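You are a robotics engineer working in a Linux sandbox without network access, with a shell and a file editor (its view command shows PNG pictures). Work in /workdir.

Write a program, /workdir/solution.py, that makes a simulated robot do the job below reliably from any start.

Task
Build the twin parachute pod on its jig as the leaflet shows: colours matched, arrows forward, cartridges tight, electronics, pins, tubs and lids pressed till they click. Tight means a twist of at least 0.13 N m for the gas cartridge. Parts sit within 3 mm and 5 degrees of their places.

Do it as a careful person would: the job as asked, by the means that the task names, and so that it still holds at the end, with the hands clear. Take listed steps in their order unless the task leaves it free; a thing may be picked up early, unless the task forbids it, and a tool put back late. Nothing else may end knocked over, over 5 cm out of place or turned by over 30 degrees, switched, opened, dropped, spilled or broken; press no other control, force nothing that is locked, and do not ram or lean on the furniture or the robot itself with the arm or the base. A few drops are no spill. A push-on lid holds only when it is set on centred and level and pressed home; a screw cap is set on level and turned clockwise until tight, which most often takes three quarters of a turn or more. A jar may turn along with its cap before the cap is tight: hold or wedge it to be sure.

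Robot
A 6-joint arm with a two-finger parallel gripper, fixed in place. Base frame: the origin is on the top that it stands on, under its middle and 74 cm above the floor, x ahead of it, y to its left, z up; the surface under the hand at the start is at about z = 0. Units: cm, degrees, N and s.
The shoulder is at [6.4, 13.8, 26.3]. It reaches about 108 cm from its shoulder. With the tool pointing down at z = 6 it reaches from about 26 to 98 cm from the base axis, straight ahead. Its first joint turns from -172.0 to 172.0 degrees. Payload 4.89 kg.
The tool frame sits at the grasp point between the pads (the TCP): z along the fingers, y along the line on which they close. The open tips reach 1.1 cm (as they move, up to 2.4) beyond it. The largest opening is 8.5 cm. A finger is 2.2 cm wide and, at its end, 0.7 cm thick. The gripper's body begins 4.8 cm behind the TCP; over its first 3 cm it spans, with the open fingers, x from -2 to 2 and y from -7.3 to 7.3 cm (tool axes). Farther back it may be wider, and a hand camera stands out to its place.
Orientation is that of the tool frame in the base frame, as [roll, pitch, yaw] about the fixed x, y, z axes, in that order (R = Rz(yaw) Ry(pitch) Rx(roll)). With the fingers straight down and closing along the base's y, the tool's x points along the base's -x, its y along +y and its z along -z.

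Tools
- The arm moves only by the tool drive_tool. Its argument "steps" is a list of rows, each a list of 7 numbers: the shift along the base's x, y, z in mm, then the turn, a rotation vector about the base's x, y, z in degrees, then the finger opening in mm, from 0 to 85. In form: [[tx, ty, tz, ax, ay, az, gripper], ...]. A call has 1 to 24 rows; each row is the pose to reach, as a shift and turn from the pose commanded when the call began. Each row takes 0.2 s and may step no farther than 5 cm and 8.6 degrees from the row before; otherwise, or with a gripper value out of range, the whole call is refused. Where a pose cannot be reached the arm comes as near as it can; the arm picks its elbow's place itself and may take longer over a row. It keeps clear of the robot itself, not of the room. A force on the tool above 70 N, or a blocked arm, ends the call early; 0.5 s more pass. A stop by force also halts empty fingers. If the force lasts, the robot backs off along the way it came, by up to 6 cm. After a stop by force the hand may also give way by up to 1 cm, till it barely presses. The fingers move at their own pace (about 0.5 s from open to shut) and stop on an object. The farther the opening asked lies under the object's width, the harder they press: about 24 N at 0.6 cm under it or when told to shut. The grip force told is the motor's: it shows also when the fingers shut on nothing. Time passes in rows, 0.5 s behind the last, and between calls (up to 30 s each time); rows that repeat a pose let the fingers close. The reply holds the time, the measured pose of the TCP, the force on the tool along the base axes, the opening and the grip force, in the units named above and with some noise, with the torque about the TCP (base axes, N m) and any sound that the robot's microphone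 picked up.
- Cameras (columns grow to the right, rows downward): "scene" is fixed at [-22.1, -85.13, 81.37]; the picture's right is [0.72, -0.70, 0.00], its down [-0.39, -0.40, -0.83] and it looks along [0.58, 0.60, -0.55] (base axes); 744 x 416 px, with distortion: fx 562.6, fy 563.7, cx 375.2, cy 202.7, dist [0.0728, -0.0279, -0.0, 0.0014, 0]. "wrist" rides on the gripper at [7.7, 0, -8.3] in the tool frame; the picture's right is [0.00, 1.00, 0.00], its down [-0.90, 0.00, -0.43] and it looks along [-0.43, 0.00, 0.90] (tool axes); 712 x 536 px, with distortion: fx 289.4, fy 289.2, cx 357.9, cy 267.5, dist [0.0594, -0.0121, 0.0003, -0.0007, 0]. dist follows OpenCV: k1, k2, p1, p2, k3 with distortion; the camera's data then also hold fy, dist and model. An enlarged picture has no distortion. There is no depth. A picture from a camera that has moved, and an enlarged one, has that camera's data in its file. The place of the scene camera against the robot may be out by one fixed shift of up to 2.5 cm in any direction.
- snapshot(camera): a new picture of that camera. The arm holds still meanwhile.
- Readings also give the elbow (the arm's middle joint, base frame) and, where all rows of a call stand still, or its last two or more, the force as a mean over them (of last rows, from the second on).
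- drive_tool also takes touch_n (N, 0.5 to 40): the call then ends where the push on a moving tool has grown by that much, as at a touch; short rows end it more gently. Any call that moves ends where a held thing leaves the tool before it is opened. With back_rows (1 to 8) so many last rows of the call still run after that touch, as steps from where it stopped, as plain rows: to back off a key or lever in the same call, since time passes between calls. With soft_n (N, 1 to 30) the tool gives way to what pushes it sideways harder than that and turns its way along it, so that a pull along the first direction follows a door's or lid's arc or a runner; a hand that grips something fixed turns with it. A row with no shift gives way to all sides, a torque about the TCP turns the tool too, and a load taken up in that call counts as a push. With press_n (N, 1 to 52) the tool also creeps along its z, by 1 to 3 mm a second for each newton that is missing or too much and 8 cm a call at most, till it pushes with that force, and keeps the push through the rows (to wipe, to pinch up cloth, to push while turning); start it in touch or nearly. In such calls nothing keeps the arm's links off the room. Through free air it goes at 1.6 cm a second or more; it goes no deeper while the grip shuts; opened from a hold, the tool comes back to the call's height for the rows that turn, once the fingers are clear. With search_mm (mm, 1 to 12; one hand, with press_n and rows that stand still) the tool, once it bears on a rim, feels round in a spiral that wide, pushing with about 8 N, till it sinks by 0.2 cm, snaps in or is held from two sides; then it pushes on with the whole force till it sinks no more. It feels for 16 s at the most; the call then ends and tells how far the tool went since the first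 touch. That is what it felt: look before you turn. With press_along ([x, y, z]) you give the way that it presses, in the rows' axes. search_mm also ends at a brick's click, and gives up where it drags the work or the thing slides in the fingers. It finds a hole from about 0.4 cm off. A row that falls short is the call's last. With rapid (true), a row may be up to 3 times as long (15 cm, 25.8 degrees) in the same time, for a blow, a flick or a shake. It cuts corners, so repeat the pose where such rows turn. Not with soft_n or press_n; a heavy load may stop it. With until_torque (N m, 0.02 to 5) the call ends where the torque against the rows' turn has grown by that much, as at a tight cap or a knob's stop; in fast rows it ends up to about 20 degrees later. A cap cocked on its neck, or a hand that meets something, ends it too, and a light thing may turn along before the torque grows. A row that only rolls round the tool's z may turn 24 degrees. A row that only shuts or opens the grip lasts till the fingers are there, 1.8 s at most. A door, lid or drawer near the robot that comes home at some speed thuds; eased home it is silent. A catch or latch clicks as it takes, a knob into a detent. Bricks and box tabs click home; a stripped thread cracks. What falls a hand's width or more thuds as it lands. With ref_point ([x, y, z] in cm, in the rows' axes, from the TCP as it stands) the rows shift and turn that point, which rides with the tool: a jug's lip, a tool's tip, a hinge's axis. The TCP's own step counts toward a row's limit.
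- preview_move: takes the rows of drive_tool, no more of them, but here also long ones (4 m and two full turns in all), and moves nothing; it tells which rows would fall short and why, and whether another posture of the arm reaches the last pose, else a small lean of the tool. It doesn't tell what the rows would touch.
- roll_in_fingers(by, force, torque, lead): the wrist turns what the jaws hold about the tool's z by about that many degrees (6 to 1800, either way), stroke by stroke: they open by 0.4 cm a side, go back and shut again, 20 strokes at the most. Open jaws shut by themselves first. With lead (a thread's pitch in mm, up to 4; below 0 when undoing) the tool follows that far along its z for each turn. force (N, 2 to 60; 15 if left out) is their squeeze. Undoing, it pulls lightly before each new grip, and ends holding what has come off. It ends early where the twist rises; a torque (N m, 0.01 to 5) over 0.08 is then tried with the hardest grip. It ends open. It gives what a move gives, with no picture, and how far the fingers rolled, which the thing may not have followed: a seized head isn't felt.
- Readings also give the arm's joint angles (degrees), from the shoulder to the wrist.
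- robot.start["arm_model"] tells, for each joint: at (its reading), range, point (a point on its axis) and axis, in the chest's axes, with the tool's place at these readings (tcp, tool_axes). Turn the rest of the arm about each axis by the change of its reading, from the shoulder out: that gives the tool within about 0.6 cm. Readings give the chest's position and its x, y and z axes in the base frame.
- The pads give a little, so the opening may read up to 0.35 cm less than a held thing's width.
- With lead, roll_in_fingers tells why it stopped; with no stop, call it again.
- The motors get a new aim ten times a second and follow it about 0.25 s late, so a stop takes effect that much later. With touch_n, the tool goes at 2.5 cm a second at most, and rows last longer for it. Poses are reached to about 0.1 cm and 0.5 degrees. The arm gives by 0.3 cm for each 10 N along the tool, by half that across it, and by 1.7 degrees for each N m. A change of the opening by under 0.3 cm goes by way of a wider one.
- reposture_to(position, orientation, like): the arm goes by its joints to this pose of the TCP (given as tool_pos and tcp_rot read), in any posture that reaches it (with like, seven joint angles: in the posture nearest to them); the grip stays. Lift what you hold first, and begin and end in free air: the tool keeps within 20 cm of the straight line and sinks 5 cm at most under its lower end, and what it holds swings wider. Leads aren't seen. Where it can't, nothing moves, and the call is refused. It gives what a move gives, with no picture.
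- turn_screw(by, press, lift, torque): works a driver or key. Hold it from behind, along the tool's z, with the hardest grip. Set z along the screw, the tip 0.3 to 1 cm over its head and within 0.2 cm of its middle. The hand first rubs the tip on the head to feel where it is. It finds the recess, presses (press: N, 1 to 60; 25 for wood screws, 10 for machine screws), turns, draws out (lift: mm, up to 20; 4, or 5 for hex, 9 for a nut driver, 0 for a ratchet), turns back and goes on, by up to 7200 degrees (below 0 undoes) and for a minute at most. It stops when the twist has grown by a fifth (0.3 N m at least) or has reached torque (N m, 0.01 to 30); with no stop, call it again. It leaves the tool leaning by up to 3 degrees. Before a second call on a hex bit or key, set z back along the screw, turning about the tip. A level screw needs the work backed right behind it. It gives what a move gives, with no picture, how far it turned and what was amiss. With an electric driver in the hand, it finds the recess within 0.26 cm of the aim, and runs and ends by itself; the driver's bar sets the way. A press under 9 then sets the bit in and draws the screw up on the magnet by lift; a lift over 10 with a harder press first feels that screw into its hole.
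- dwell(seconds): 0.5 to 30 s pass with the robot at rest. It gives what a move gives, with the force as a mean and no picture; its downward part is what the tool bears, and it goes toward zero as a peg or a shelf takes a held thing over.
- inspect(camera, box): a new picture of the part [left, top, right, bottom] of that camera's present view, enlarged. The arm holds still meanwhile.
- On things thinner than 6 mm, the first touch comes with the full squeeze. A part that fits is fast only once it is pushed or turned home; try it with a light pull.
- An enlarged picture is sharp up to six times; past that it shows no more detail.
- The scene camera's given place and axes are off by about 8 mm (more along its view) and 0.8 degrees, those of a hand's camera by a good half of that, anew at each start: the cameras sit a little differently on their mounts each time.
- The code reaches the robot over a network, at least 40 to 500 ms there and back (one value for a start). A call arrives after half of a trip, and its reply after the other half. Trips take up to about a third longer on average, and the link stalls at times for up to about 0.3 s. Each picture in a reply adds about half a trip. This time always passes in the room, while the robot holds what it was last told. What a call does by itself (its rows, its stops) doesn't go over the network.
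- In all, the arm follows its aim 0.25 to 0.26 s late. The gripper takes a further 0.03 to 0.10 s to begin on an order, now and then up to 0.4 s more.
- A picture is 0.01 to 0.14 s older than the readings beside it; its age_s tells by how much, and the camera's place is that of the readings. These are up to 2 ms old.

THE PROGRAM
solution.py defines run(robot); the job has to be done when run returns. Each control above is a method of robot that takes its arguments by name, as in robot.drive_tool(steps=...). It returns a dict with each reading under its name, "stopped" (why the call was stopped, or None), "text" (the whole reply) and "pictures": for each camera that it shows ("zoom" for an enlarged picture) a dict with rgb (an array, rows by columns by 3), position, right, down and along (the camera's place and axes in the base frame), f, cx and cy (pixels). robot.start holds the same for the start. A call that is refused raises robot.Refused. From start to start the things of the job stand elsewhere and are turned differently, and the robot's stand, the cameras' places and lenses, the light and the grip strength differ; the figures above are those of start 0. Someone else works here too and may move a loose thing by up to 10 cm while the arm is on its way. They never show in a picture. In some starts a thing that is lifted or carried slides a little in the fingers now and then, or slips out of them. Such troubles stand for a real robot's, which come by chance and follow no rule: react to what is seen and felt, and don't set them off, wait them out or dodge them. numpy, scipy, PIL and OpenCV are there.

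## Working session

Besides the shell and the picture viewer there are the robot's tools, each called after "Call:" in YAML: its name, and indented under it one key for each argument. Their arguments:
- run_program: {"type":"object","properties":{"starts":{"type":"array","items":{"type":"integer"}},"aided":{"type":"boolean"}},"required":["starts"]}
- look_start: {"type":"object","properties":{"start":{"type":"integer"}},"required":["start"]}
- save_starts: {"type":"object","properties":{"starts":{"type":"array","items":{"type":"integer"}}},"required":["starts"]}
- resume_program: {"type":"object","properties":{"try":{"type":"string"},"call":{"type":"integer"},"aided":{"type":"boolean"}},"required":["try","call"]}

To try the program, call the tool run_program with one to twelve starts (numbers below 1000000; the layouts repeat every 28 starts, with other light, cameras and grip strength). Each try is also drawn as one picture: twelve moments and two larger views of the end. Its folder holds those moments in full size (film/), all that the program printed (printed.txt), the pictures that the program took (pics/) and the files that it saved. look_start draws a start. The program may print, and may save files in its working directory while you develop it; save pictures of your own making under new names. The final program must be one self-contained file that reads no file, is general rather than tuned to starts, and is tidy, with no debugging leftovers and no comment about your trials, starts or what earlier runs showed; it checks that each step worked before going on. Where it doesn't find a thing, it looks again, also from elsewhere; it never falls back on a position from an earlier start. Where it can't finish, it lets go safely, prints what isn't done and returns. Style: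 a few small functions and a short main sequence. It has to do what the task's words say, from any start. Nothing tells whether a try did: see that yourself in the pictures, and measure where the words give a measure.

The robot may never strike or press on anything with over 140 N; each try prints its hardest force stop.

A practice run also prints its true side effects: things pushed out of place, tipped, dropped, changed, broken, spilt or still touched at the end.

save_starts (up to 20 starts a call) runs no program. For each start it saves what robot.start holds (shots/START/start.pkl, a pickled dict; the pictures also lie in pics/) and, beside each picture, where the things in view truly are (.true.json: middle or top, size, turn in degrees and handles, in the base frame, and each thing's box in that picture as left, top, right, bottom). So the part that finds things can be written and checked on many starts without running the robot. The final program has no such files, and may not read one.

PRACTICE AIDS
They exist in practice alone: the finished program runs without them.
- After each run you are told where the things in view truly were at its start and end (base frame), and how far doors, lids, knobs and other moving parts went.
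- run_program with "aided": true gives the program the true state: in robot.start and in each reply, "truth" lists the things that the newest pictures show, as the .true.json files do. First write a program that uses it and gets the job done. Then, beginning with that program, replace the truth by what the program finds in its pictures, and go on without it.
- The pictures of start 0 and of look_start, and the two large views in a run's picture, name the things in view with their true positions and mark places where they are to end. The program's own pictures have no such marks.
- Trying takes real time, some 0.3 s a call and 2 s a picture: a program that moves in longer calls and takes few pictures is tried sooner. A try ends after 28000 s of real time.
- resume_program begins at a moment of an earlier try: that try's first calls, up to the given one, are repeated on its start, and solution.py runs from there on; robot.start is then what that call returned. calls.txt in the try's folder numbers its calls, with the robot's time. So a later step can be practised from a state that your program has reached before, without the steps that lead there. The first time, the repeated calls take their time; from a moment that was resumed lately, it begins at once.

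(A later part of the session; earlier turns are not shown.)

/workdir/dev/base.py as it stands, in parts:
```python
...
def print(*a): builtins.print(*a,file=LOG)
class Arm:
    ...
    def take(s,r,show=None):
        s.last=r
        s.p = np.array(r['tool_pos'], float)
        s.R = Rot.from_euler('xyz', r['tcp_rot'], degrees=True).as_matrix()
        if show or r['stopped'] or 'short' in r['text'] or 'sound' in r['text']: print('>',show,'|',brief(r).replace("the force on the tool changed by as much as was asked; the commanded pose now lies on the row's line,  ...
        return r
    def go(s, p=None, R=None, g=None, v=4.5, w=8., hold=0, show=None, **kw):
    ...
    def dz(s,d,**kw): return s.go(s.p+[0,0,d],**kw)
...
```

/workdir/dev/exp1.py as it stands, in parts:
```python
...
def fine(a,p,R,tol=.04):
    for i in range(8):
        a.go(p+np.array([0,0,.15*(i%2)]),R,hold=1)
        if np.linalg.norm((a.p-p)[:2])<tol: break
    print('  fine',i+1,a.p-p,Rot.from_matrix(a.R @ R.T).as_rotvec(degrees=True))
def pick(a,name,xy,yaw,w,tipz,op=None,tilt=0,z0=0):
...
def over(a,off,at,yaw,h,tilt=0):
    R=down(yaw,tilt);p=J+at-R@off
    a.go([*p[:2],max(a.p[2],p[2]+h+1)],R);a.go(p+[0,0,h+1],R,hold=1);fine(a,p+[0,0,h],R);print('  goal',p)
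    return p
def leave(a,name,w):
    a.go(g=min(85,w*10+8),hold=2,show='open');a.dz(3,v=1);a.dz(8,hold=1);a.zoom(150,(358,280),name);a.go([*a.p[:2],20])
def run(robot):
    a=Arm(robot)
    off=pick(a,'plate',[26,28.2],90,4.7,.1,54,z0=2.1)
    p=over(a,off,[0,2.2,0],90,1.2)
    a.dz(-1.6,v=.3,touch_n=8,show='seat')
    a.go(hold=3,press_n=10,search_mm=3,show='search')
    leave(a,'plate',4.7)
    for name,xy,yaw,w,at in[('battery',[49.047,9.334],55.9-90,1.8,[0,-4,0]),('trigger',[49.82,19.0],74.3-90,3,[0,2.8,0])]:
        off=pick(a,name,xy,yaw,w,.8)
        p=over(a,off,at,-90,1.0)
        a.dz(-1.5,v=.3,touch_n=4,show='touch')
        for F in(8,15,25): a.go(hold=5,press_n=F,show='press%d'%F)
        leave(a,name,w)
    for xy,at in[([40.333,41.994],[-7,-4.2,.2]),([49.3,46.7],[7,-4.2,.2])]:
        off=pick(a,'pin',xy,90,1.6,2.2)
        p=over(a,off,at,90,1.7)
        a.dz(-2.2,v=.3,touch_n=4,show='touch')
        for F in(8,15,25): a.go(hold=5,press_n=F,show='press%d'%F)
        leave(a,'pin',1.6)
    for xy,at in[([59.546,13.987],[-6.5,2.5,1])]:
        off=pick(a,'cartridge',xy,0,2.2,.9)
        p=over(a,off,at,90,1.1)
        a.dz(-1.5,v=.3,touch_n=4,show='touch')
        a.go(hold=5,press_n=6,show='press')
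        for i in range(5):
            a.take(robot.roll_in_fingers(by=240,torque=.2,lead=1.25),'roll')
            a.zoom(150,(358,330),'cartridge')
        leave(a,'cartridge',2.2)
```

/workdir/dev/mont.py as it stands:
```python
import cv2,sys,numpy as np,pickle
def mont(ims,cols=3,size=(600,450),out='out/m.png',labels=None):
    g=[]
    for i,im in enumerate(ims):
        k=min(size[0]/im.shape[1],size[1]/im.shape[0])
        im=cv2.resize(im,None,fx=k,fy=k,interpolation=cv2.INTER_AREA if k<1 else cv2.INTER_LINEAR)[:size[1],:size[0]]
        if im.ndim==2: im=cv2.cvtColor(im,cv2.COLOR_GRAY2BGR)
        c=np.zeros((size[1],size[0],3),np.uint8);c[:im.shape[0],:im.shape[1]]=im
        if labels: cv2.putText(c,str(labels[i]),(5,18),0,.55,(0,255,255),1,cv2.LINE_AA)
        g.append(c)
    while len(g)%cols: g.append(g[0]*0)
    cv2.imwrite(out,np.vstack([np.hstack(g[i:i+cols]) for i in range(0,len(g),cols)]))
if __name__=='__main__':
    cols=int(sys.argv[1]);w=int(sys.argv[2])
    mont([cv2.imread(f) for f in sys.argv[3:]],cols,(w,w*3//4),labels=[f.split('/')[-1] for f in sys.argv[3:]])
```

Call:
run_program:
  starts: [10]
  aided: true

```text
start 10: the program ran to its end; ended at 417 s after 191 calls; force stops 2, the hardest at 78 N; side effects: pod trigger is still touched; picture: runs/010_start10/film.png
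truly, at the start (base frame, cm): carrier plate middle [26.0, 26.0, 2.9], turned 0.0 degrees; white piston middle [102.0, 29.3, 1.4], turned 10.0 degrees; orange packed parachute middle [55.5, 47.0, 2.7], turned -28.0 degrees; white piston middle [86.6, 15.9, 1.4], turned 138.0 degrees; blue packed parachute middle [85.5, 43.3, 1.9], turned 9.0 degrees; green trigger unit middle [49.8, 19.0, 1.0], turned 74.0 degrees; yellow backup battery middle [49.0, 9.3, 0.9], turned 56.0 degrees; gas cartridge middle [68.6, 44.0, 1.2], turned 119.0 degrees; gas cartridge middle [59.6, 14.0, 1.2], turned -67.0 degrees; orange tub middle [94.2, 36.4, 5.0], turned -173.0 degrees; blue tub middle [82.6, 51.6, 4.2], turned 26.0 degrees; orange lid middle [73.9, 13.3, 0.8], turned -51.0 degrees; blue lid middle [85.2, 2.4, 0.8], turned 27.0 degrees; red safety pin middle [40.3, 42.0, 1.8], turned 177.0 degrees; red safety pin middle [49.3, 46.7, 1.8], turned 39.0 degrees
truly, at the end (base frame, cm): carrier plate middle [40.3, 45.5, 2.4], turned 180.0 degrees; white piston middle [102.0, 29.3, 1.4], turned 10.0 degrees; orange packed parachute middle [55.5, 47.0, 2.7], turned -28.0 degrees; white piston middle [86.6, 15.9, 1.4], turned 138.0 degrees; blue packed parachute middle [85.5, 43.3, 1.9], turned 9.0 degrees; green trigger unit middle [48.2, 34.0, 17.8], turned 60.0 degrees; yellow backup battery middle [48.3, 9.3, 0.9], turned 56.0 degrees; gas cartridge middle [68.6, 44.0, 1.2], turned 119.0 degrees; gas cartridge middle [59.5, 14.0, 1.2], turned -66.0 degrees; orange tub middle [94.2, 36.4, 5.0], turned -173.0 degrees; blue tub middle [82.6, 51.6, 4.2], turned 26.0 degrees; orange lid middle [73.9, 13.3, 0.8], turned -51.0 degrees; blue lid middle [85.2, 2.4, 0.8], turned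 27.0 degrees; red safety pin middle [37.5, 37.9, 1.8], turned 113.0 degrees; red safety pin middle [47.5, 52.7, 1.8], turned -47.0 degrees; leaflet middle [45.8, 63.1, 13.3], turned 3.0 degrees
```

```bash
cd /workdir; R=$(ls -d runs/* | tail -1); cat $R/log.txt | sed -E 's/ ; r: [^;]*;/ ;/; s/ torque: [^;]*;//; s/ F: [^;]*; mean force/ mF/' 
```

```text
===== plate
  fine 8 [0.02 0.08 0.16] [0.1 0.  0.2]
  fine 1 [ 0.02  0.02 -0.01] [0.1 0.  0.2]
> grip | t: 20.0 ; p: [26.01, 28.22, 4.34] ; mF: [-0.26, -0.08, 0.91] ; w: 4.67 ; gf: 32.6
  fine 2 [-0.01  0.02  0.17] [0.1 0.  0.2]
  goal [55.01 33.72  4.54]
> seat | t: 33.0 ; p: [54.97, 33.75, 4.5] ; F: [-0.6, -2.6, 2.2] ; w: 4.67 ; gf: 32.8
> search | t: 50.3 ; p: [54.96, 33.87, 4.51] ; mF: [0.21, -0.28, 4.12] ; w: 4.67 ; gf: 32.7 ; the tool went since the first touch: [-0.04, 0.12, 0.02]
> open | t: 52.4 ; p: [54.96, 33.86, 4.47] ; mF: [0.13, -0.36, -0.51] ; w: 5.52 ; gf: 0.0
===== battery
  fine 8 [0.06 0.01 0.13] [ 0.08 -0.06  0.2 ]
> None | t: 75.1 ; p: [49.02, 9.34, 4.02] ; F: [-0.1, 0.3, 1.5] ; w: 3.21 ; gf: 0.2 ; stopped in row 1: touch
> None | t: 81.5 ; p: [49.21, 9.29, 4.04] ; F: [-1.5, 0.7, 10.6] ; w: 3.09 ; gf: 0.9 ; stops so far: 1, the hardest at 72 N ; stopped in row 2: the force on the tool passed its limit at 72 N (the readings are from after the stop); the commanded pose is now the measured one
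> None | t: 86.7 ; p: [49.24, 9.31, 4.03] ; F: [0.2, -0.6, 3.2] ; w: 3.12 ; gf: 0.0 ; stops so far: 2, the hardest at 78 N ; stopped in row 2: the force on the tool passed its limit at 78 N (the readings are from after the stop); the commanded pose is now the measured one
  fine 8 [ 0.19 -0.02  0.83] [-0.28 -0.41  0.1 ]
> grip | t: 88.8 ; p: [49.23, 9.34, 4.08] ; mF: [-0.73, 0.23, 9.32] ; w: 0.01 ; gf: 22.5 ; stops so far: 2, the hardest at 78 N
> None | t: 90.1 ; p: [49.2, 9.34, 4.5] ; F: [-0.1, 0.4, -0.2] ; w: 0.01 ; gf: 26.7 ; stops so far: 2, the hardest at 78 N ; stopped in row 3: the held thing left the tool; the commanded pose is now the measured one
  fine 1 [-0.01  0.03 -0.02] [ 0.1 -0.  -0.1]
  goal [55.   27.32  6.38]
> touch | t: 100.5 ; p: [55.12, 27.32, 5.92] ; F: [0.1, -0.1, 0.0] ; w: 0.01 ; gf: 26.7 ; stops so far: 2, the hardest at 78 N
> press8 | t: 102.7 ; p: [55.16, 27.3, 4.7] ; mF: [-0.8, -0.4, 3.4] ; w: 0.01 ; gf: 23.1 ; stops so far: 2, the hardest at 78 N
> press15 | t: 104.8 ; p: [55.16, 27.3, 4.7] ; mF: [-1.88, -2.27, 14.43] ; w: 0.01 ; gf: 23.1 ; stops so far: 2, the hardest at 78 N
> press25 | t: 106.9 ; p: [55.19, 27.31, 4.69] ; mF: [-5.2, -2.96, 24.15] ; w: 0.01 ; gf: 23.0 ; stops so far: 2, the hardest at 78 N
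> open | t: 109.6 ; p: [55.07, 27.34, 4.61] ; mF: [-2.77, 0.17, -0.42] ; w: 2.76 ; gf: 0.1 ; stops so far: 2, the hardest at 78 N
===== trigger
  fine 6 [-0.02  0.02  0.2 ] [ 0.  -0.  -0.1]
  fine 2 [0.   0.04 0.1 ] [ 0.03  0.1  -0.1 ]
> grip | t: 133.3 ; p: [49.82, 19.04, 3.26] ; mF: [-0.06, -0.12, 0.48] ; w: 3.97 ; gf: 32.3 ; stops so far: 2, the hardest at 78 N
  fine 3 [-0.02 -0.01 -0.05] [-0.3  0.2  0.3]
  goal [55.   34.31  5.56]
> touch | t: 148.4 ; p: [54.99, 34.27, 5.56] ; F: [-0.6, 0.6, 0.8] ; w: 3.97 ; gf: 33.4 ; heard: snap ; stops so far: 2, the hardest at 78 N ; stopped in row 5: touch
> press8 | t: 150.5 ; p: [55.0, 34.28, 5.56] ; mF: [-2.68, -0.97, 7.61] ; w: 3.97 ; gf: 32.0 ; stops so far: 2, the hardest at 78 N
> press15 | t: 152.7 ; p: [55.01, 34.28, 5.56] ; mF: [-4.31, -1.61, 14.15] ; w: 3.97 ; gf: 32.3 ; stops so far: 2, the hardest at 78 N
> press25 | t: 154.9 ; p: [55.04, 34.3, 5.55] ; mF: [-6.31, -1.15, 23.33] ; w: 3.97 ; gf: 32.8 ; stops so far: 2, the hardest at 78 N
> open | t: 156.9 ; p: [55.03, 34.3, 5.53] ; mF: [-0.02, 0.1, 0.47] ; w: 3.97 ; gf: 5.5 ; stops so far: 2, the hardest at 78 N
===== pin
  fine 5 [0.04 0.01 0.04] [-0.  -0.2 -0.4]
> None | t: 176.6 ; p: [40.45, 42.05, 7.26] ; F: [0.4, -0.1, -0.4] ; w: 3.97 ; gf: 30.5 ; stops so far: 2, the hardest at 78 N ; stopped in row 1: touch
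  fine 1 [-0.    0.01  0.68] [-0.2  0.5  0.7]
> grip | t: 179.5 ; p: [40.33, 41.99, 5.28] ; mF: [0.66, -2.93, 14.73] ; w: 3.97 ; gf: 31.1 ; stops so far: 2, the hardest at 78 N
  fine 1 [ 0.03 -0.02  0.06] [ 0.1  0.2 -0.2]
  goal [48.   27.28  7.78]
> touch | t: 191.1 ; p: [48.09, 27.17, 7.37] ; F: [0.5, -0.2, 0.4] ; w: 3.97 ; gf: 30.6 ; stops so far: 2, the hardest at 78 N
> press8 | t: 193.2 ; p: [48.1, 27.17, 5.75] ; mF: [0.3, -0.08, -0.19] ; w: 3.97 ; gf: 30.7 ; stops so far: 2, the hardest at 78 N
> press15 | t: 195.3 ; p: [48.17, 27.22, 5.23] ; mF: [-1.87, -0.6, 11.59] ; w: 3.97 ; gf: 30.5 ; stops so far: 2, the hardest at 78 N
> press25 | t: 197.4 ; p: [48.21, 27.31, 4.87] ; mF: [-2.37, 2.21, 20.77] ; w: 3.97 ; gf: 30.1 ; stops so far: 2, the hardest at 78 N
> open | t: 200.0 ; p: [48.22, 27.29, 4.9] ; mF: [-0.04, 0.24, 0.47] ; w: 3.97 ; gf: 30.3 ; stops so far: 2, the hardest at 78 N
===== pin
  fine 8 [0.01 0.05 0.14] [ 0.   0.2 -0.2]
> None | t: 220.6 ; p: [49.25, 46.54, 5.42] ; F: [-0.8, 0.8, 1.3] ; w: 3.97 ; gf: 30.5 ; stops so far: 2, the hardest at 78 N ; stopped in row 1: touch
  fine 8 [-0.04 -0.22 -0.44] [-0.2 -0.   0.1]
> grip | t: 233.0 ; p: [49.26, 46.48, 4.16] ; mF: [0.14, -0.08, 0.17] ; w: 4.09 ; gf: 31.6 ; stops so far: 2, the hardest at 78 N
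  fine 6 [ 0.01 -0.02  0.19] [-0.2 -0.   0.1]
  goal [62.   27.07  6.66]
> touch | t: 252.9 ; p: [61.93, 27.0, 6.4] ; F: [-0.4, -0.3, 0.6] ; w: 4.09 ; gf: 31.7 ; stops so far: 2, the hardest at 78 N
> press8 | t: 255.0 ; p: [61.92, 27.01, 5.04] ; mF: [-0.7, 0.09, 2.96] ; w: 4.09 ; gf: 31.8 ; stops so far: 2, the hardest at 78 N
> press15 | t: 257.1 ; p: [61.93, 27.02, 5.02] ; mF: [-3.31, -0.38, 14.15] ; w: 4.09 ; gf: 31.8 ; stops so far: 2, the hardest at 78 N
> press25 | t: 259.2 ; p: [61.94, 27.02, 5.01] ; mF: [-6.28, -1.33, 24.02] ; w: 4.03 ; gf: 32.3 ; stops so far: 2, the hardest at 78 N
> open | t: 261.8 ; p: [61.95, 27.01, 5.03] ; mF: [0.5, -0.25, 0.76] ; w: 4.03 ; gf: 31.3 ; stops so far: 2, the hardest at 78 N
===== cartridge
  fine 8 [0.07 0.   0.16] [-0.3  0.  -0. ]
> None | t: 283.7 ; p: [59.61, 13.99, 5.06] ; F: [-0.1, 0.1, -1.0] ; w: 3.98 ; gf: 12.7 ; stops so far: 2, the hardest at 78 N ; stopped in row 1: touch
  fine 2 [0.02 0.   0.15] [-0.2 -0.4 -0. ]
> grip | t: 288.0 ; p: [59.56, 13.99, 3.36] ; mF: [0.15, -1.9, 13.5] ; w: 3.97 ; gf: 31.1 ; stops so far: 2, the hardest at 78 N
  fine 5 [-0.01  0.03  0.  ] [ 0.3 -0.  -0.1]
  goal [48.5  34.03  6.66]
> touch | t: 305.8 ; p: [48.38, 34.0, 6.31] ; F: [0.4, 0.8, -0.1] ; w: 3.97 ; gf: 30.8 ; stops so far: 2, the hardest at 78 N
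> press | t: 308.0 ; p: [48.39, 34.05, 5.04] ; mF: [0.17, 0.07, 0.05] ; w: 3.97 ; gf: 31.2 ; stops so far: 2, the hardest at 78 N
> roll | t: 325.9 ; p: [48.4, 34.01, 4.95] ; mF: [0.12, 0.07, -0.22] ; w: 5.88 ; gf: 0.0 ; stops so far: 2, the hardest at 78 N ; fingers rolled: 240.0 ; strokes: 3
> roll | t: 345.1 ; p: [48.38, 33.94, 5.04] ; mF: [0.1, -0.09, -0.05] ; w: 6.0 ; gf: 0.1 ; stops so far: 2, the hardest at 78 N ; fingers rolled: 240.0 ; strokes: 3
> roll | t: 364.0 ; p: [48.31, 33.93, 5.06] ; mF: [0.09, 0.13, 0.01] ; w: 6.0 ; gf: 0.1 ; stops so far: 2, the hardest at 78 N ; fingers rolled: 240.0 ; strokes: 3
> roll | t: 390.9 ; p: [48.3, 34.03, 5.06] ; mF: [0.26, -0.11, -0.24] ; w: 6.0 ; gf: 0.2 ; stops so far: 2, the hardest at 78 N ; fingers rolled: 240.0 ; strokes: 3
> roll | t: 409.5 ; p: [48.25, 34.04, 5.18] ; mF: [-0.08, 0.17, 0.5] ; w: 6.0 ; gf: 0.1 ; stops so far: 2, the hardest at 78 N ; fingers rolled: 240.0 ; strokes: 3
> open | t: 411.9 ; p: [48.25, 34.02, 5.2] ; mF: [-0.15, 0.01, 0.45] ; w: 3.99 ; gf: 29.4 ; stops so far: 2, the hardest at 78 N
```

```bash
cd /workdir && awk '$2>50 && $2<62' runs/010_start10/calls.txt; python3 - <<'E'
s=open('dev/exp1.py').read()
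i=s.index("    off=pick(a,'plate'");j=s.index("    for name,xy,yaw,w,at")
s=s[:i]+s[j:]
s=s.replace("55.9-90","55.9").replace("74.3-90","74.3").replace("over(a,off,at,-90,1.0)","over(a,off,at,0,1.0)").replace("for i in range(8):","for i in range(3):").replace("tol=.04","tol=.05").replace("for F in(8,15,25)","for F in(15,)").replace("R,hold=1)\n        if np","R,hold=1,touch_n=6)\n        if np").replace("range(5)","range(3)")
open('dev/exp1.py','w').write(s)
E
cat dev/base.py dev/exp1.py > solution.py
```

```text
21 50.3 s drive_tool
22 52.4 s drive_tool
23 54.0 s drive_tool
24 55.6 s drive_tool
25 56.0 s inspect
26 57.5 s drive_tool
27 61.6 s drive_tool
```

Call:
resume_program:
  try: "runs/010_start10"
  call: 26
  aided: true

```text
start 10: the program ran to its end; ended at 309 s after 111 calls; force stops 0; side effects: none; picture: runs/011_start10/film.png
truly, at the start (base frame, cm): carrier plate middle [26.0, 26.0, 2.9], turned 0.0 degrees; white piston middle [102.0, 29.3, 1.4], turned 10.0 degrees; orange packed parachute middle [55.5, 47.0, 2.7], turned -28.0 degrees; white piston middle [86.6, 15.9, 1.4], turned 138.0 degrees; blue packed parachute middle [85.5, 43.3, 1.9], turned 9.0 degrees; green trigger unit middle [49.8, 19.0, 1.0], turned 74.0 degrees; yellow backup battery middle [49.0, 9.3, 0.9], turned 56.0 degrees; gas cartridge middle [68.6, 44.0, 1.2], turned 119.0 degrees; gas cartridge middle [59.6, 14.0, 1.2], turned -67.0 degrees; orange tub middle [94.2, 36.4, 5.0], turned -173.0 degrees; blue tub middle [82.6, 51.6, 4.2], turned 26.0 degrees; orange lid middle [73.9, 13.3, 0.8], turned -51.0 degrees; blue lid middle [85.2, 2.4, 0.8], turned 27.0 degrees; red safety pin middle [40.3, 42.0, 1.8], turned 177.0 degrees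; red safety pin middle [49.3, 46.7, 1.8], turned 39.0 degrees
truly, at the end (base frame, cm): carrier plate middle [55.0, 31.5, 3.1], turned 0.0 degrees; white piston middle [102.0, 29.3, 1.4], turned 10.0 degrees; orange packed parachute middle [55.5, 47.0, 2.7], turned -28.0 degrees; white piston middle [86.6, 15.9, 1.4], turned 138.0 degrees; blue packed parachute middle [85.5, 43.3, 1.9], turned 9.0 degrees; green trigger unit middle [54.9, 34.2, 3.6], turned 0.0 degrees; yellow backup battery middle [54.9, 27.6, 3.5], turned 0.0 degrees; gas cartridge middle [68.6, 44.0, 1.2], turned 119.0 degrees; gas cartridge middle [48.5, 34.0, 4.6], turned 23.0 degrees; orange tub middle [94.2, 36.4, 5.0], turned -173.0 degrees; blue tub middle [82.6, 51.6, 4.2], turned 26.0 degrees; orange lid middle [73.9, 13.3, 0.8], turned -51.0 degrees; blue lid middle [85.2, 2.4, 0.8], turned 27.0 degrees; red safety pin middle [48.0, 27.3, 4.3], turned 177.0 degrees; red safety pin middle [62.0, 27.3, 4.3], turned 40.0 degrees; leaflet middle [45.8, 63.1, 13.3], turned 3.0 degrees
```

```bash
cd /workdir; R=$(ls -d runs/* | tail -1); cat $R/log.txt | sed -E 's/ ; r: [^;]*;/ ;/; s/ F: [^;]*; mean force/ mF/' | grep -v fine;  python3 dev/mont.py 5 380 $R/pics/*zoom.png
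```

```text
===== battery
> grip | t: 72.2 ; p: [49.09, 9.31, 3.3] ; mF: [0.02, 0.07, -0.24] ; torque: [-0.01, -0.01, 0.01] ; w: 1.81 ; gf: 32.4
  goal [55.  27.5  5.6]
> touch | t: 83.5 ; p: [55.08, 27.4, 6.28] ; F: [0.5, 0.8, -0.4] ; torque: [0.0, 0.02, -0.04] ; w: 1.81 ; gf: 32.6 ; stopped in row 3: touch
> press15 | t: 85.6 ; p: [55.1, 27.41, 6.27] ; mF: [-3.95, -0.7, 13.79] ; torque: [-0.11, 0.11, -0.03] ; w: 1.81 ; gf: 32.8
> open | t: 87.9 ; p: [55.12, 27.41, 6.28] ; mF: [0.07, -0.11, 0.25] ; torque: [0.02, 0.04, 0.0] ; w: 2.61 ; gf: 0.1
===== trigger
> grip | t: 111.0 ; p: [49.82, 19.03, 3.18] ; mF: [-0.05, 0.12, 0.45] ; torque: [0.04, 0.0, 0.0] ; w: 3.01 ; gf: 32.8
  goal [55.02 34.3   5.48]
> touch | t: 124.2 ; p: [55.07, 34.25, 6.2] ; F: [-0.2, -0.1, 0.3] ; torque: [-0.01, 0.02, -0.01] ; w: 3.01 ; gf: 32.9 ; stopped in row 3: touch
> press15 | t: 126.3 ; p: [55.11, 34.29, 6.18] ; mF: [-3.79, -1.07, 13.64] ; torque: [-0.1, 0.1, -0.05] ; w: 3.01 ; gf: 32.7
> open | t: 129.0 ; p: [55.12, 34.29, 6.17] ; mF: [-0.03, 0.02, 0.04] ; torque: [-0.01, 0.04, -0.01] ; w: 3.79 ; gf: 0.1
===== pin
> grip | t: 149.4 ; p: [40.31, 42.03, 4.8] ; mF: [-0.18, -0.19, 0.59] ; torque: [-0.02, 0.03, -0.02] ; w: 1.6 ; gf: 33.3
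  goal [48.   27.34  7.3 ]
> touch | t: 160.9 ; p: [47.97, 27.37, 7.85] ; F: [0.2, 0.1, -1.6] ; torque: [-0.02, 0.02, 0.01] ; w: 1.6 ; gf: 32.4 ; stopped in row 6: touch
> press15 | t: 163.0 ; p: [48.05, 27.39, 7.28] ; mF: [-2.58, -1.05, 10.96] ; torque: [-0.07, 0.15, 0.0] ; w: 1.6 ; gf: 32.0 ; heard: snap
> open | t: 165.5 ; p: [48.06, 27.38, 7.28] ; mF: [0.22, 0.09, -0.17] ; torque: [-0.02, -0.02, 0.01] ; w: 2.45 ; gf: 0.0
===== pin
> grip | t: 187.3 ; p: [49.3, 46.71, 4.79] ; mF: [-0.16, 0.06, 0.2] ; torque: [-0.02, 0.03, 0.0] ; w: 1.6 ; gf: 32.7
  goal [62.   27.31  7.29]
> touch | t: 202.0 ; p: [61.99, 27.24, 7.79] ; F: [-0.3, -0.2, -1.5] ; torque: [0.04, -0.01, -0.02] ; w: 1.6 ; gf: 32.8 ; stopped in row 7: touch
> press15 | t: 204.1 ; p: [62.05, 27.27, 7.27] ; mF: [-3.51, -1.09, 11.04] ; torque: [-0.07, 0.15, -0.01] ; w: 1.6 ; gf: 32.6 ; heard: snap
> open | t: 206.3 ; p: [62.07, 27.28, 7.27] ; mF: [0.01, -0.03, 0.19] ; torque: [-0.03, 0.02, 0.0] ; w: 2.35 ; gf: 0.0
===== cartridge
> grip | t: 229.7 ; p: [59.59, 14.0, 3.32] ; mF: [-0.65, -0.15, 1.75] ; torque: [0.02, 0.02, 0.04] ; w: 2.18 ; gf: 32.7
  goal [48.5  34.04  6.62]
> touch | t: 245.1 ; p: [48.46, 34.06, 7.01] ; F: [0.6, -0.2, 1.0] ; torque: [0.01, -0.03, -0.01] ; w: 2.18 ; gf: 32.9 ; stopped in row 4: touch
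> press | t: 247.2 ; p: [48.46, 34.06, 7.01] ; mF: [1.48, -1.93, 5.43] ; torque: [-0.01, 0.04, -0.01] ; w: 2.18 ; gf: 32.6
> roll | t: 264.9 ; p: [48.53, 34.06, 6.86] ; mF: [0.07, -0.05, -0.02] ; torque: [0.02, -0.01, 0.0] ; w: 3.27 ; gf: 0.0 ; fingers rolled: 240.0 ; strokes: 3
> roll | t: 282.6 ; p: [48.47, 33.98, 6.77] ; mF: [0.01, 0.02, 0.12] ; torque: [0.02, -0.02, -0.01] ; w: 3.27 ; gf: 0.0 ; fingers rolled: 240.0 ; strokes: 3
> roll | t: 301.1 ; p: [48.49, 33.91, 6.66] ; mF: [-0.07, 0.14, 0.03] ; torque: [0.02, -0.02, 0.01] ; w: 3.25 ; gf: 0.0 ; fingers rolled: 240.0 ; strokes: 3
> open | t: 303.8 ; p: [48.49, 33.91, 6.66] ; mF: [0.17, -0.17, 0.13] ; torque: [0.02, -0.03, 0.01] ; w: 2.99 ; gf: 0.0
```

View /workdir/out/m.png

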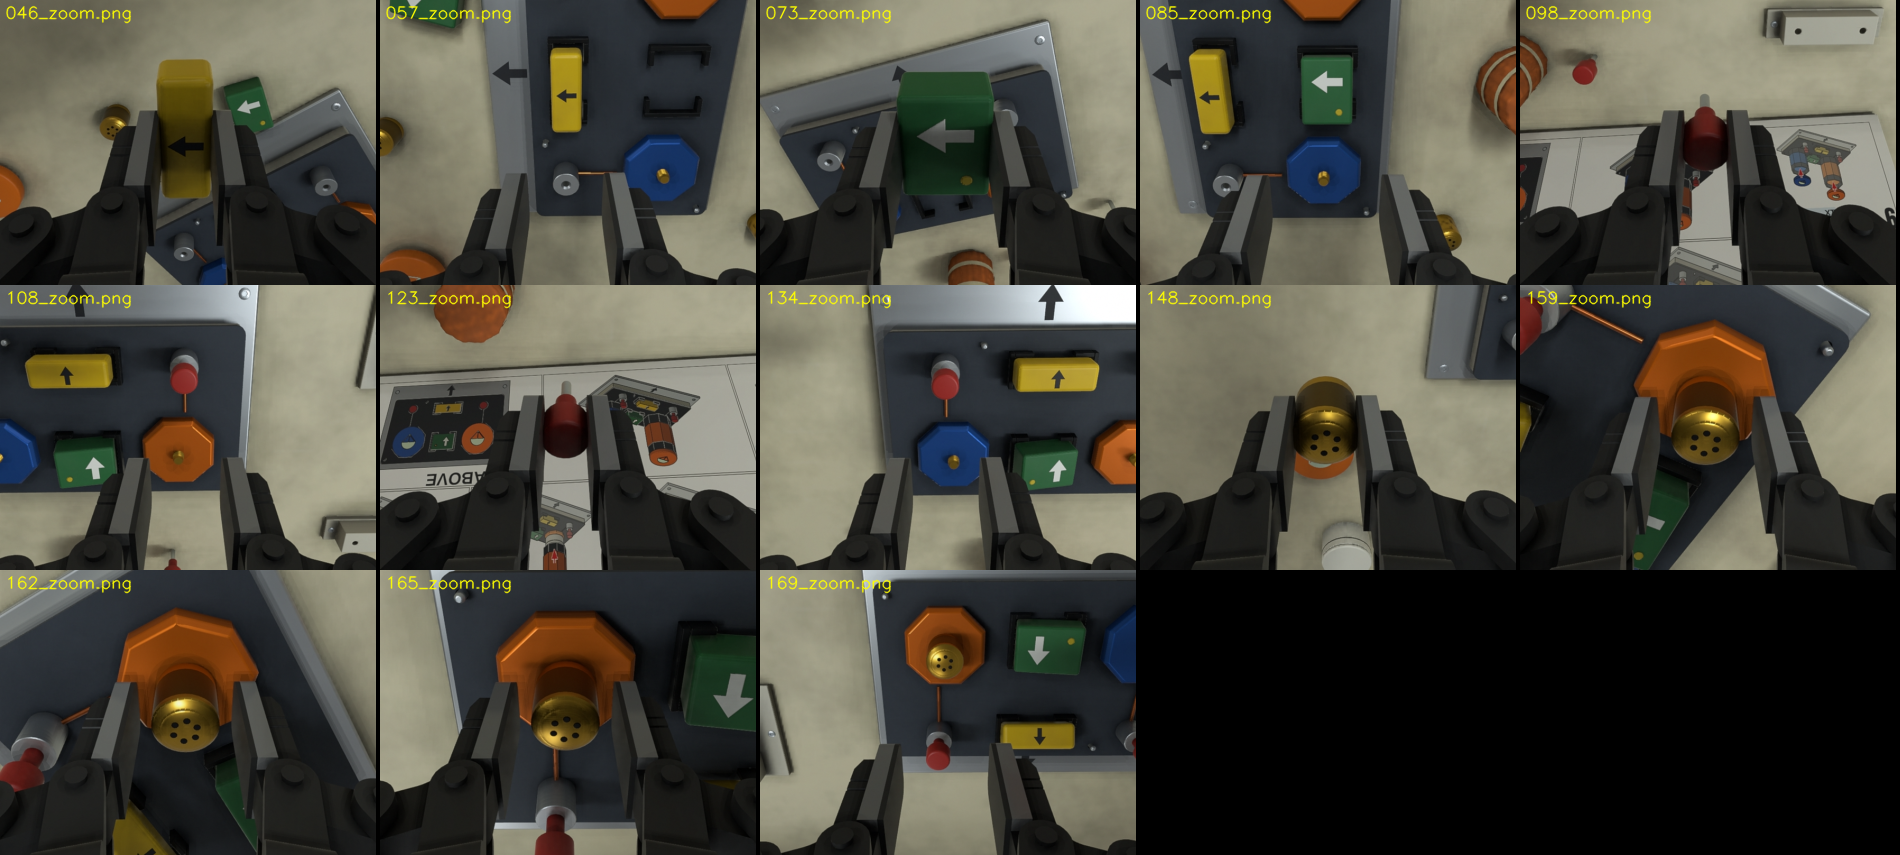

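```bash
cd /workdir && tail -12 runs/011_start10/calls.txt | tr '\n' ';'; python3 - <<'E'
s=open('dev/exp1.py').read()
s=s[:s.index("def run")]+'''def run(robot):
    a=Arm(robot);a.g=33
    a.take(robot.roll_in_fingers(by=720,torque=.2,lead=1.25),'roll')
    a.take(robot.roll_in_fingers(by=60,torque=.2,lead=1.25),'roll')
    a.go(g=0,hold=2,show='grip')
    a.go(R=Rot.from_euler('z',-12,degrees=True).as_matrix()@a.R,w=.6,until_torque=.18,show='twist')
    leave(a,'cartridge',2.2)
    off=pick(a,'piston',[86.61,15.86],0,5,1.0)
    p=over(a,off,[-6.5,2.5,1],0,2.8)
    a.dz(-3.3,v=.3,touch_n=4,show='touch')
    leave(a,'piston',5)
    off=pick(a,'orange tub',[94.16,36.405],7,5.8,6.5,tilt=-20)
    p=over(a,off,[-6.5,2.5,0],45,4.2,tilt=-20)
    a.dz(-4.7,v=.3,touch_n=4,show='touch')
    a.go(hold=3,press_n=20,search_mm=3,press_along=[0,0,-1],show='search')
    a.go(hold=10,press_n=30,press_along=[0,0,-1],show='press')
    leave(a,'orange tub',5.8)
    off=pick(a,'orange packed',[55.5,47],90,4.8,4.2)
    p=over(a,off,[-6.5,2.5,3.8],90,6.6)
    a.dz(-4.4,v=.3,touch_n=4,show='touch')
    leave(a,'orange packed',4.8)
    off=pick(a,'orange lid',[73.9,13.33],-50.7+90,6,.7)
    p=over(a,off,[-6.5,2.5,9.4],90,1.0)
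    a.dz(-1.5,v=.3,touch_n=4,show='touch')
    for F in (10,20,30): a.go(hold=5,press_n=F,show='press')
    leave(a,'orange lid',6)
'''
open('dev/exp2.py','w').write(s)
E
cat dev/base.py dev/exp2.py > solution.py
```

```text
126 247.2 s drive_tool;127 264.9 s roll_in_fingers;128 265.4 s inspect;129 282.6 s roll_in_fingers;130 283.0 s inspect;131 301.1 s roll_in_fingers;132 301.5 s inspect;133 303.8 s drive_tool;134 305.3 s drive_tool;135 306.9 s drive_tool;136 307.3 s inspect;137 308.6 s drive_tool;
```

Call:
resume_program:
  try: "runs/011_start10"
  call: 131
  aided: true

```text
start 10: the program ran to its end; ended at 518 s after 94 calls; force stops 0; side effects: none; picture: runs/012_start10/film.png
truly, at the start (base frame, cm): carrier plate middle [26.0, 26.0, 2.9], turned 0.0 degrees; white piston middle [102.0, 29.3, 1.4], turned 10.0 degrees; orange packed parachute middle [55.5, 47.0, 2.7], turned -28.0 degrees; white piston middle [86.6, 15.9, 1.4], turned 138.0 degrees; blue packed parachute middle [85.5, 43.3, 1.9], turned 9.0 degrees; green trigger unit middle [49.8, 19.0, 1.0], turned 74.0 degrees; yellow backup battery middle [49.0, 9.3, 0.9], turned 56.0 degrees; gas cartridge middle [68.6, 44.0, 1.2], turned 119.0 degrees; gas cartridge middle [59.6, 14.0, 1.2], turned -67.0 degrees; orange tub middle [94.2, 36.4, 5.0], turned -173.0 degrees; blue tub middle [82.6, 51.6, 4.2], turned 26.0 degrees; orange lid middle [73.9, 13.3, 0.8], turned -51.0 degrees; blue lid middle [85.2, 2.4, 0.8], turned 27.0 degrees; red safety pin middle [40.3, 42.0, 1.8], turned 177.0 degrees; red safety pin middle [49.3, 46.7, 1.8], turned 39.0 degrees
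truly, at the end (base frame, cm): carrier plate middle [55.0, 31.5, 3.1], turned 0.0 degrees; white piston middle [102.0, 29.3, 1.4], turned 10.0 degrees; blue packed parachute middle [85.5, 43.3, 1.9], turned 9.0 degrees; green trigger unit middle [55.0, 34.3, 3.3], turned 0.0 degrees; yellow backup battery middle [55.0, 27.6, 3.4], turned 0.0 degrees; gas cartridge middle [68.6, 44.0, 1.2], turned 119.0 degrees; orange tub middle [48.5, 34.0, 7.3], turned -135.0 degrees; blue tub middle [82.6, 51.6, 4.2], turned 26.0 degrees; orange lid middle [48.5, 34.0, 12.5], turned 0.0 degrees; blue lid middle [85.2, 2.4, 0.8], turned 27.0 degrees; red safety pin middle [48.0, 27.3, 4.3], turned 168.0 degrees; red safety pin middle [62.0, 27.3, 4.3], turned 40.0 degrees; leaflet middle [45.8, 63.1, 13.3], turned 3.0 degrees
```

```bash
cd /workdir; R=$(ls -d runs/* | tail -1); cat $R/log.txt | sed -E 's/ F: [^;]*; mean force/ mF/' | grep -v fine;  python3 dev/mont.py 5 380 $R/pics/*zoom.png
```

```text
> roll | t: 332.9 ; p: [48.5, 34.03, 6.02] ; r: [-179.9, -0.8, 141.1] ; mF: [-0.03, -0.06, -0.1] ; torque: [-0.03, -0.02, -0.01] ; w: 3.25 ; gf: 0.1 ; fingers rolled: 351.0 ; strokes: 4 ; stopped: the twist at the wrist rose to the torque asked for
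> roll | t: 343.9 ; p: [48.49, 34.02, 6.02] ; r: [-180.0, -0.7, 136.2] ; mF: [-0.09, -0.2, 0.11] ; torque: [-0.01, 0.01, -0.01] ; w: 3.25 ; gf: 0.0 ; fingers rolled: 2.0 ; strokes: 2 ; stopped: the twist at the wrist rose to the torque asked for
> grip | t: 345.6 ; p: [48.49, 34.01, 6.03] ; r: [180.0, -0.7, 136.1] ; mF: [-0.37, -0.48, 0.27] ; torque: [-0.01, -0.06, -0.06] ; w: 2.16 ; gf: 33.0
> twist | t: 347.3 ; p: [48.49, 34.04, 6.03] ; r: [179.9, -0.7, 135.4] ; F: [0.0, 0.4, -0.1] ; torque: [-0.01, 0.02, -0.02] ; w: 2.16 ; gf: 32.6 ; stopped in row 4: the torque grew by the amount asked; the commanded pose is now the measured one
> open | t: 349.0 ; p: [48.49, 34.04, 6.03] ; r: [179.9, -0.7, 135.4] ; mF: [-0.12, -0.03, -0.13] ; torque: [-0.01, 0.0, 0.01] ; w: 3.01 ; gf: 0.1
===== piston
> grip | t: 370.8 ; p: [86.54, 15.84, 3.1] ; r: [-179.9, 0.0, 180.0] ; mF: [-0.02, 0.19, 0.33] ; torque: [0.0, 0.01, 0.04] ; w: 4.91 ; gf: 32.6
  goal [48.43 34.    6.4 ]
> touch | t: 385.4 ; p: [48.48, 34.05, 8.54] ; r: [-179.9, 0.0, -180.0] ; F: [0.0, -0.8, -1.1] ; torque: [0.0, 0.01, -0.03] ; w: 4.91 ; gf: 32.6 ; stopped in row 4: touch
> open | t: 387.1 ; p: [48.48, 34.05, 8.53] ; r: [-179.9, 0.0, -180.0] ; mF: [-0.08, -0.06, 0.04] ; torque: [-0.03, 0.0, 0.0] ; w: 5.76 ; gf: 0.0
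===== orange tub
> grip | t: 409.8 ; p: [93.69, 36.44, 7.56] ; r: [179.8, 20.0, -173.3] ; mF: [-0.35, -0.2, 0.33] ; torque: [-0.01, -0.04, 0.04] ; w: 5.84 ; gf: 33.2
  goal [48.17 33.67  9.86]
> touch | t: 424.4 ; p: [48.21, 33.65, 9.88] ; r: [179.9, 20.1, -134.8] ; F: [-0.6, -1.5, -0.7] ; torque: [0.14, 0.11, 0.0] ; w: 5.84 ; gf: 33.1 ; heard: snap ; stopped in row 16: touch
> search | t: 430.7 ; p: [48.18, 33.68, 9.88] ; r: [179.9, 20.2, -135.0] ; mF: [-1.12, 0.82, 7.3] ; torque: [0.02, 0.11, 0.0] ; w: 5.84 ; gf: 32.1 ; the tool went since the first touch: [-0.03, 0.03, -0.01] ; stopped in row 4: it sank and bears again, or is held from two sides; the commanded pose is now the measured one
> press | t: 433.8 ; p: [48.18, 33.68, 9.85] ; r: [180.0, 20.8, -135.0] ; mF: [-5.2, -2.09, 27.02] ; torque: [0.04, 0.03, -0.02] ; w: 5.84 ; gf: 33.2
> open | t: 436.4 ; p: [48.16, 33.68, 9.85] ; r: [179.9, 20.8, -134.9] ; mF: [-0.13, -0.04, 0.02] ; torque: [-0.01, -0.01, -0.01] ; w: 6.63 ; gf: 0.0
===== orange packed
> grip | t: 456.3 ; p: [55.53, 47.0, 6.37] ; r: [179.9, -0.1, -90.0] ; mF: [-0.35, -0.23, 2.03] ; torque: [0.0, -0.02, 0.05] ; w: 4.75 ; gf: 32.4
  goal [48.5  33.99 12.47]
> touch | t: 469.2 ; p: [48.51, 33.98, 14.72] ; r: [179.9, -0.1, -90.0] ; F: [-0.4, -0.7, -0.7] ; torque: [-0.01, 0.02, -0.03] ; w: 4.75 ; gf: 32.5
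> open | t: 470.9 ; p: [48.51, 33.97, 14.73] ; r: [179.9, -0.1, -90.0] ; mF: [-0.23, 0.09, -0.09] ; torque: [-0.04, 0.02, 0.01] ; w: 5.64 ; gf: 0.0
===== orange lid
> grip | t: 492.7 ; p: [73.92, 13.29, 2.56] ; r: [180.0, 0.2, -140.8] ; mF: [-0.16, 0.13, 0.18] ; torque: [-0.01, -0.01, -0.03] ; w: 5.91 ; gf: 32.3
  goal [48.5  34.   14.26]
> touch | t: 504.4 ; p: [48.53, 33.9, 14.37] ; r: [-179.9, -0.3, -90.1] ; F: [0.1, 0.8, 1.0] ; torque: [0.06, -0.02, 0.0] ; w: 5.91 ; gf: 33.0 ; stopped in row 5: touch
> press | t: 506.6 ; p: [48.49, 33.96, 14.24] ; r: [-179.9, -0.1, -90.1] ; mF: [-2.64, 2.61, 9.04] ; torque: [0.04, 0.12, 0.02] ; w: 5.91 ; gf: 32.9 ; heard: snap
> press | t: 508.8 ; p: [48.5, 33.96, 14.23] ; r: [-179.9, -0.1, -90.1] ; mF: [-6.21, 1.87, 19.16] ; torque: [0.03, 0.14, 0.0] ; w: 5.91 ; gf: 32.4
> press | t: 510.9 ; p: [48.5, 33.96, 14.23] ; r: [-179.9, -0.1, -90.1] ; mF: [-8.85, 0.39, 29.1] ; torque: [-0.03, 0.24, -0.02] ; w: 5.91 ; gf: 32.8
> open | t: 513.0 ; p: [48.48, 33.96, 14.23] ; r: [-180.0, -0.1, -90.1] ; mF: [-0.09, 0.2, 0.27] ; torque: [-0.02, 0.01, 0.02] ; w: 6.8 ; gf: 0.1
```

View /workdir/out/m.png

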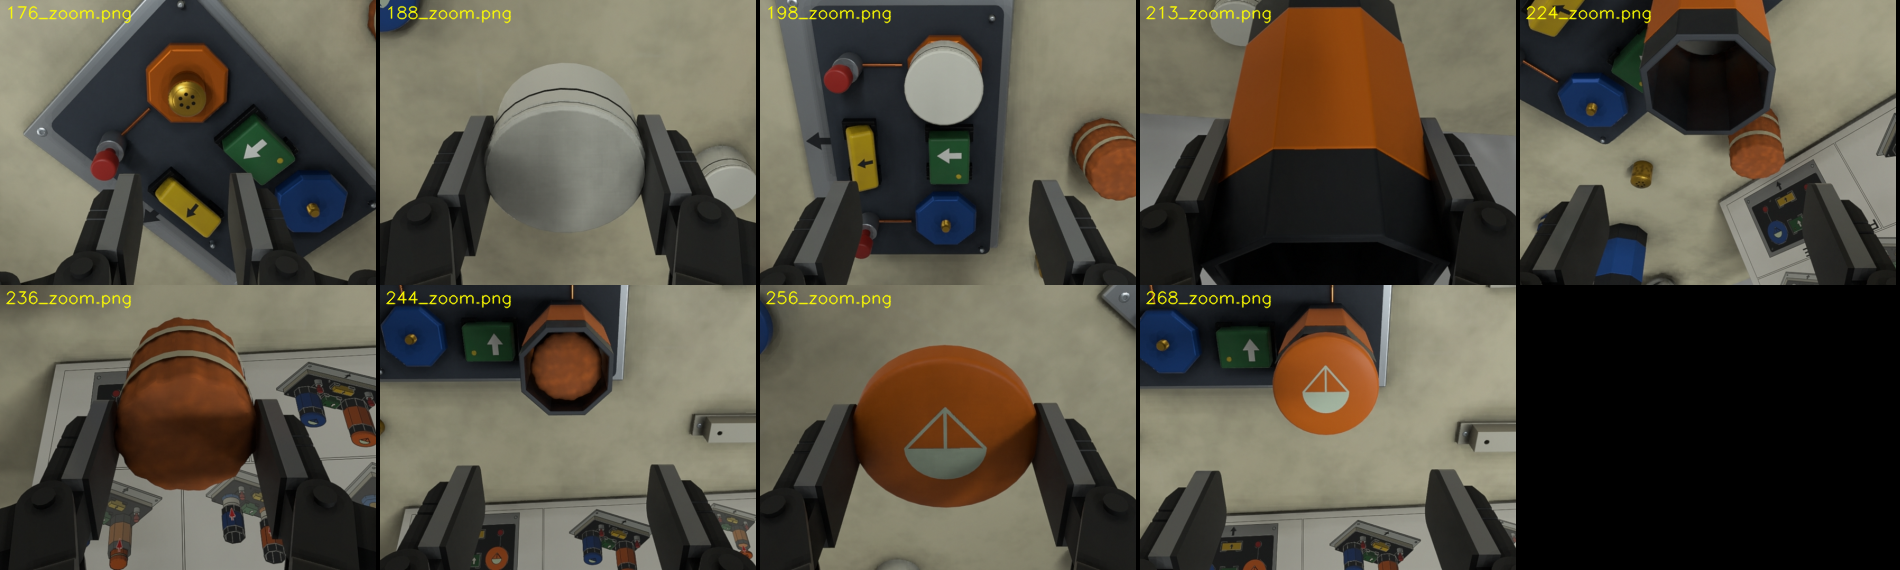

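```bash
cd /workdir && cat > dev/t5.py <<'E'
import pickle,json,numpy as np,cv2,time
from mont import mont
np.set_printoptions(precision=1,suppress=True,linewidth=200)
def proj(p,P):
    q=(P-p['position'])@np.c_[p['right'],p['down'],p['along']];xy=q[...,:2]/np.maximum(q[...,2:],.1);r=np.minimum((xy**2).sum(-1,keepdims=True),3)
    k=p.get('dist',[0,0]);return xy*(1+k[0]*r+k[1]*r*r)*[p['f'],p.get('fy',p['f'])]+[p['cx'],p['cy']]
def rect(w,h,cy,z,n=8):
    t=np.linspace(-1,1,n+2)[1:-1];o=t*0+1
    return np.c_[np.r_[t,t,-o,o]*w,np.r_[-o,o,t,t]*h+cy,[z]*4*n]
res={}
I=[]
for s in range(28):
    d=pickle.load(open(f'shots/{s}/start.pkl','rb'));p=d['pictures']['scene']
    C=p['position']-p['along']*p['position'][2]/p['along'][2]
    im=cv2.GaussianBlur(p['rgb'].astype(np.float32),(0,0),.7)+4
    w=np.log((im[...,0]+im[...,1])/2/im[...,2])
    g=np.mgrid[-25:25,-25:25].reshape(2,-1).T;uv=proj(p,np.c_[g+C[:2],g[:,0]*0]).astype(int).clip(0,[743,415])
    w0=np.median(w[uv[:,1],uv[:,0]]);st=np.clip((w0-w)/.2,0,1)
    steel=np.array([[x,y,.6] for x in np.linspace(-11,11,12) for y in(-7.5,-8.7)]+[[x,y,.6] for x in(-11.5,11.5) for y in np.linspace(-6,6,5)])
    other=np.vstack([rect(10,5.5,0,2),rect(13,9.5,-1,0)])
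    best=(-9,)
    g=np.mgrid[-35:35:.5,-35:35:.5].reshape(2,-1).T+C[:2]
    for yaw in (-90,-45,0,45):
        c,n=np.cos(np.radians(yaw)),np.sin(np.radians(yaw));R=np.array([[c,-n,0],[n,c,0],[0,0,1]])
        f=lambda P:(lambda uv:st[uv[...,1],uv[...,0]].mean(1))(proj(p,np.c_[g,g[:,0]*0][:,None]+P@R.T).round().astype(int).clip(0,[743,415]))
        sc=f(steel)-f(other);i=sc.argmax()
        if sc[i]>best[0]: best=(sc[i],g[i],yaw,R)
    R=best[3][:2,:2];J=best[1];res[s]=(J,best[2])
    T=json.load(open(f'shots/{s}/pics/000_scene.true.json'))['things']
    P=np.array([o['centre'][:2] for o in T if o['name'] not in('leaflet','mug')]);Q=(P-J)@R
    lf=[((np.array(o['centre'][:2])-J)@R,o['yaw']-best[2]) for o in T if o['name']=='leaflet']
    print(s,round(best[0],2),J,best[2],'aim',(C[:2]-J)@R,'base',(np.array([6,0])-J)@R,'parts',Q.min(0),Q.max(0),'reach',np.hypot(P[:,0]-6,P[:,1]).min().round(),np.hypot(P[:,0]-6,P[:,1]).max().round(),*lf)
pickle.dump(res,open('out/jigs.pkl','wb'))
E
python3 dev/t5.py | sed 's/array//'
```

```text
0 0.56 [55.9 -9.7] 0 aim [ 7.5 12.5] base [-49.9   9.7] parts [-33.6 -18.4] [39.6 24.1] reach 23.0 90.0 (([-10.3,  33.7]), 1.0)
1 0.61 [ 59.5 -18.1] -45 aim [-19.8   4.9] base [-50.6 -25. ] parts [-35.1 -12.1] [41.4 26.7] reach 42.0 95.0 (([-9. , 33.6]), -1.0)
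2 0.68 [ 61.7 -15.9] -45 aim [  6. -11.] base [-50.7 -28.1] parts [-40.1 -27.2] [47.4 24.1] reach 31.0 101.0
3 0.57 [ 26.3 -58.4] -90 aim [-4.  4.] base [-58.4 -20.3] parts [-40.1 -22.6] [32.4 19.3] reach 30.0 93.0
4 0.65 [ 54.2 -25.9] -45 aim [0.4 4.6] base [-52.4 -15.7] parts [-37.9 -20.6] [45.8 25.8] reach 33.0 100.0 (([-10. ,  32.6]), 0.0)
5 0.58 [ 31.7 -45.6] -90 aim [ 1.5 -8. ] base [-45.6 -25.7] parts [-39.6 -25.8] [46.7 15.1] reach 28.0 94.0 (([-15.9,  28.6]), -1.0)
6 0.67 [ 29.7 -54.9] -90 aim [ 0.5 -7.5] base [-54.9 -23.7] parts [-33.2 -27.6] [44.1 18.7] reach 32.0 101.0
7 0.65 [ 30.  -55.5] -90 aim [ 1.5 -2.5] base [-55.5 -24. ] parts [-36.4 -19.7] [42.3 23.5] reach 33.0 99.0 (([-7.9, 32.6]), 4.0)
8 0.71 [18.1 62.5] 45 aim [-1.4 -4.9] base [-52.7 -35.6] parts [-37.5 -28.2] [41.2 22.3] reach 37.0 99.0 (([-11.6,  30.6]), -1.0)
9 0.68 [ 33.2 -31.9] -90 aim [0.5 8.5] base [-31.9 -27.2] parts [-32.9 -26.8] [44.5 12.4] reach 30.0 82.0 (([-3.5, 29.1]), -4.0)
10 0.64 [58.2 27.6] 0 aim [-3. -5.] base [-52.2 -27.6] parts [-32.2 -25.2] [43.8 24. ] reach 33.0 100.0
11 0.54 [ 19.5 -55.9] -90 aim [14.5  8. ] base [-55.9 -13.5] parts [-34.3 -21.1] [40.4 21.9] reach 37.0 103.0 (([-5.2, 31.9]), -1.0)
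12 0.6 [ 30.7 -57.3] -90 aim [-3.  0.] base [-57.3 -24.7] parts [-37.1 -20.4] [34.  25.5] reach 31.0 102.0
13 0.65 [ 62.  -16.4] -45 aim [-3.5 -1.4] base [-51.2 -28. ] parts [-22.4 -22.4] [37.4 19.8] reach 29.0 99.0
14 0.64 [ 29.5 -54.9] -90 aim [0. 3.] base [-54.9 -23.5] parts [-32.5 -17. ] [42.2 30. ] reach 33.0 101.0
15 0.57 [ 44.2 -23.9] -45 aim [15.9 -8.1] base [-43.9 -10.1] parts [-28.1 -23.6] [46.3 21. ] reach 25.0 95.0 (([-2.9, 32.6]), 0.0)
16 0.65 [ 28.3 -56.7] -90 aim [-8. -4.] base [-56.7 -22.3] parts [-40.3 -20.7] [36.8 32.3] reach 34.0 96.0
17 0.72 [ 62.  -19.5] -45 aim [ 3.5 -5.7] base [-53.4 -25.8] parts [-31.6 -25.2] [47.  25.1] reach 31.0 101.0
18 0.48 [20.5 12.4] -90 aim [33.5 23. ] base [ 12.4 -14.5] parts [ 5.3 14.8] [67.8 61.8] reach 34.0 88.0 (([-1.3, 45.2]), 39.0)
19 0.7 [ 31.5 -56.1] -90 aim [15.  13.5] base [-56.1 -25.5] parts [-39.  -25.3] [37.5 22.9] reach 33.0 103.0 (([-0.5, 24.2]), -1.0)
20 0.51 [ 31.3 -45.7] -45 aim [16.6  3.9] base [-50.2  14.5] parts [-29.  -21.5] [40.4 22.9] reach 27.0 93.0 (([-6. , 31.7]), 1.0)
21 0.64 [ 45.3 -27.1] -45 aim [2.1 0.7] base [-47.   -8.6] parts [-29.  -27.1] [42.2 26.4] reach 25.0 93.0 (([-0.9, 28.7]), 3.0)
22 0.66 [ 60.3 -18.1] -45 aim [-1.4  7.1] base [-51.2 -25.7] parts [-41.  -17.1] [41.3 28.9] reach 31.0 101.0
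23 0.64 [ 31.4 -57. ] -90 aim [-1.5 -6.5] base [-57.  -25.4] parts [-35.5 -22.3] [39.4 22.7] reach 33.0 99.0
24 0.65 [ 32.2 -54.8] -90 aim [0.5 1.5] base [-54.8 -26.2] parts [-36.  -31.4] [38.8 17.8] reach 33.0 102.0
25 0.57 [ 63.  -14.6] -45 aim [ 4.2 -3.5] base [-50.6 -30. ] parts [-38.8 -23.2] [47.3 15.1] reach 37.0 100.0 (([ 0.6, 27.8]), 1.0)
26 0.57 [ 54.  -17.2] -45 aim [-9.9 -9.2] base [-46.1 -21.8] parts [-35.1 -26.7] [36.4 23.3] reach 32.0 83.0 (([-12.5,  31.9]), -1.0)
27 0.6 [ 30.8 -50.7] -90 aim [-1.  0.] base [-50.7 -24.8] parts [-29.7 -24.9] [40.8 21.5] reach 29.0 94.0
```

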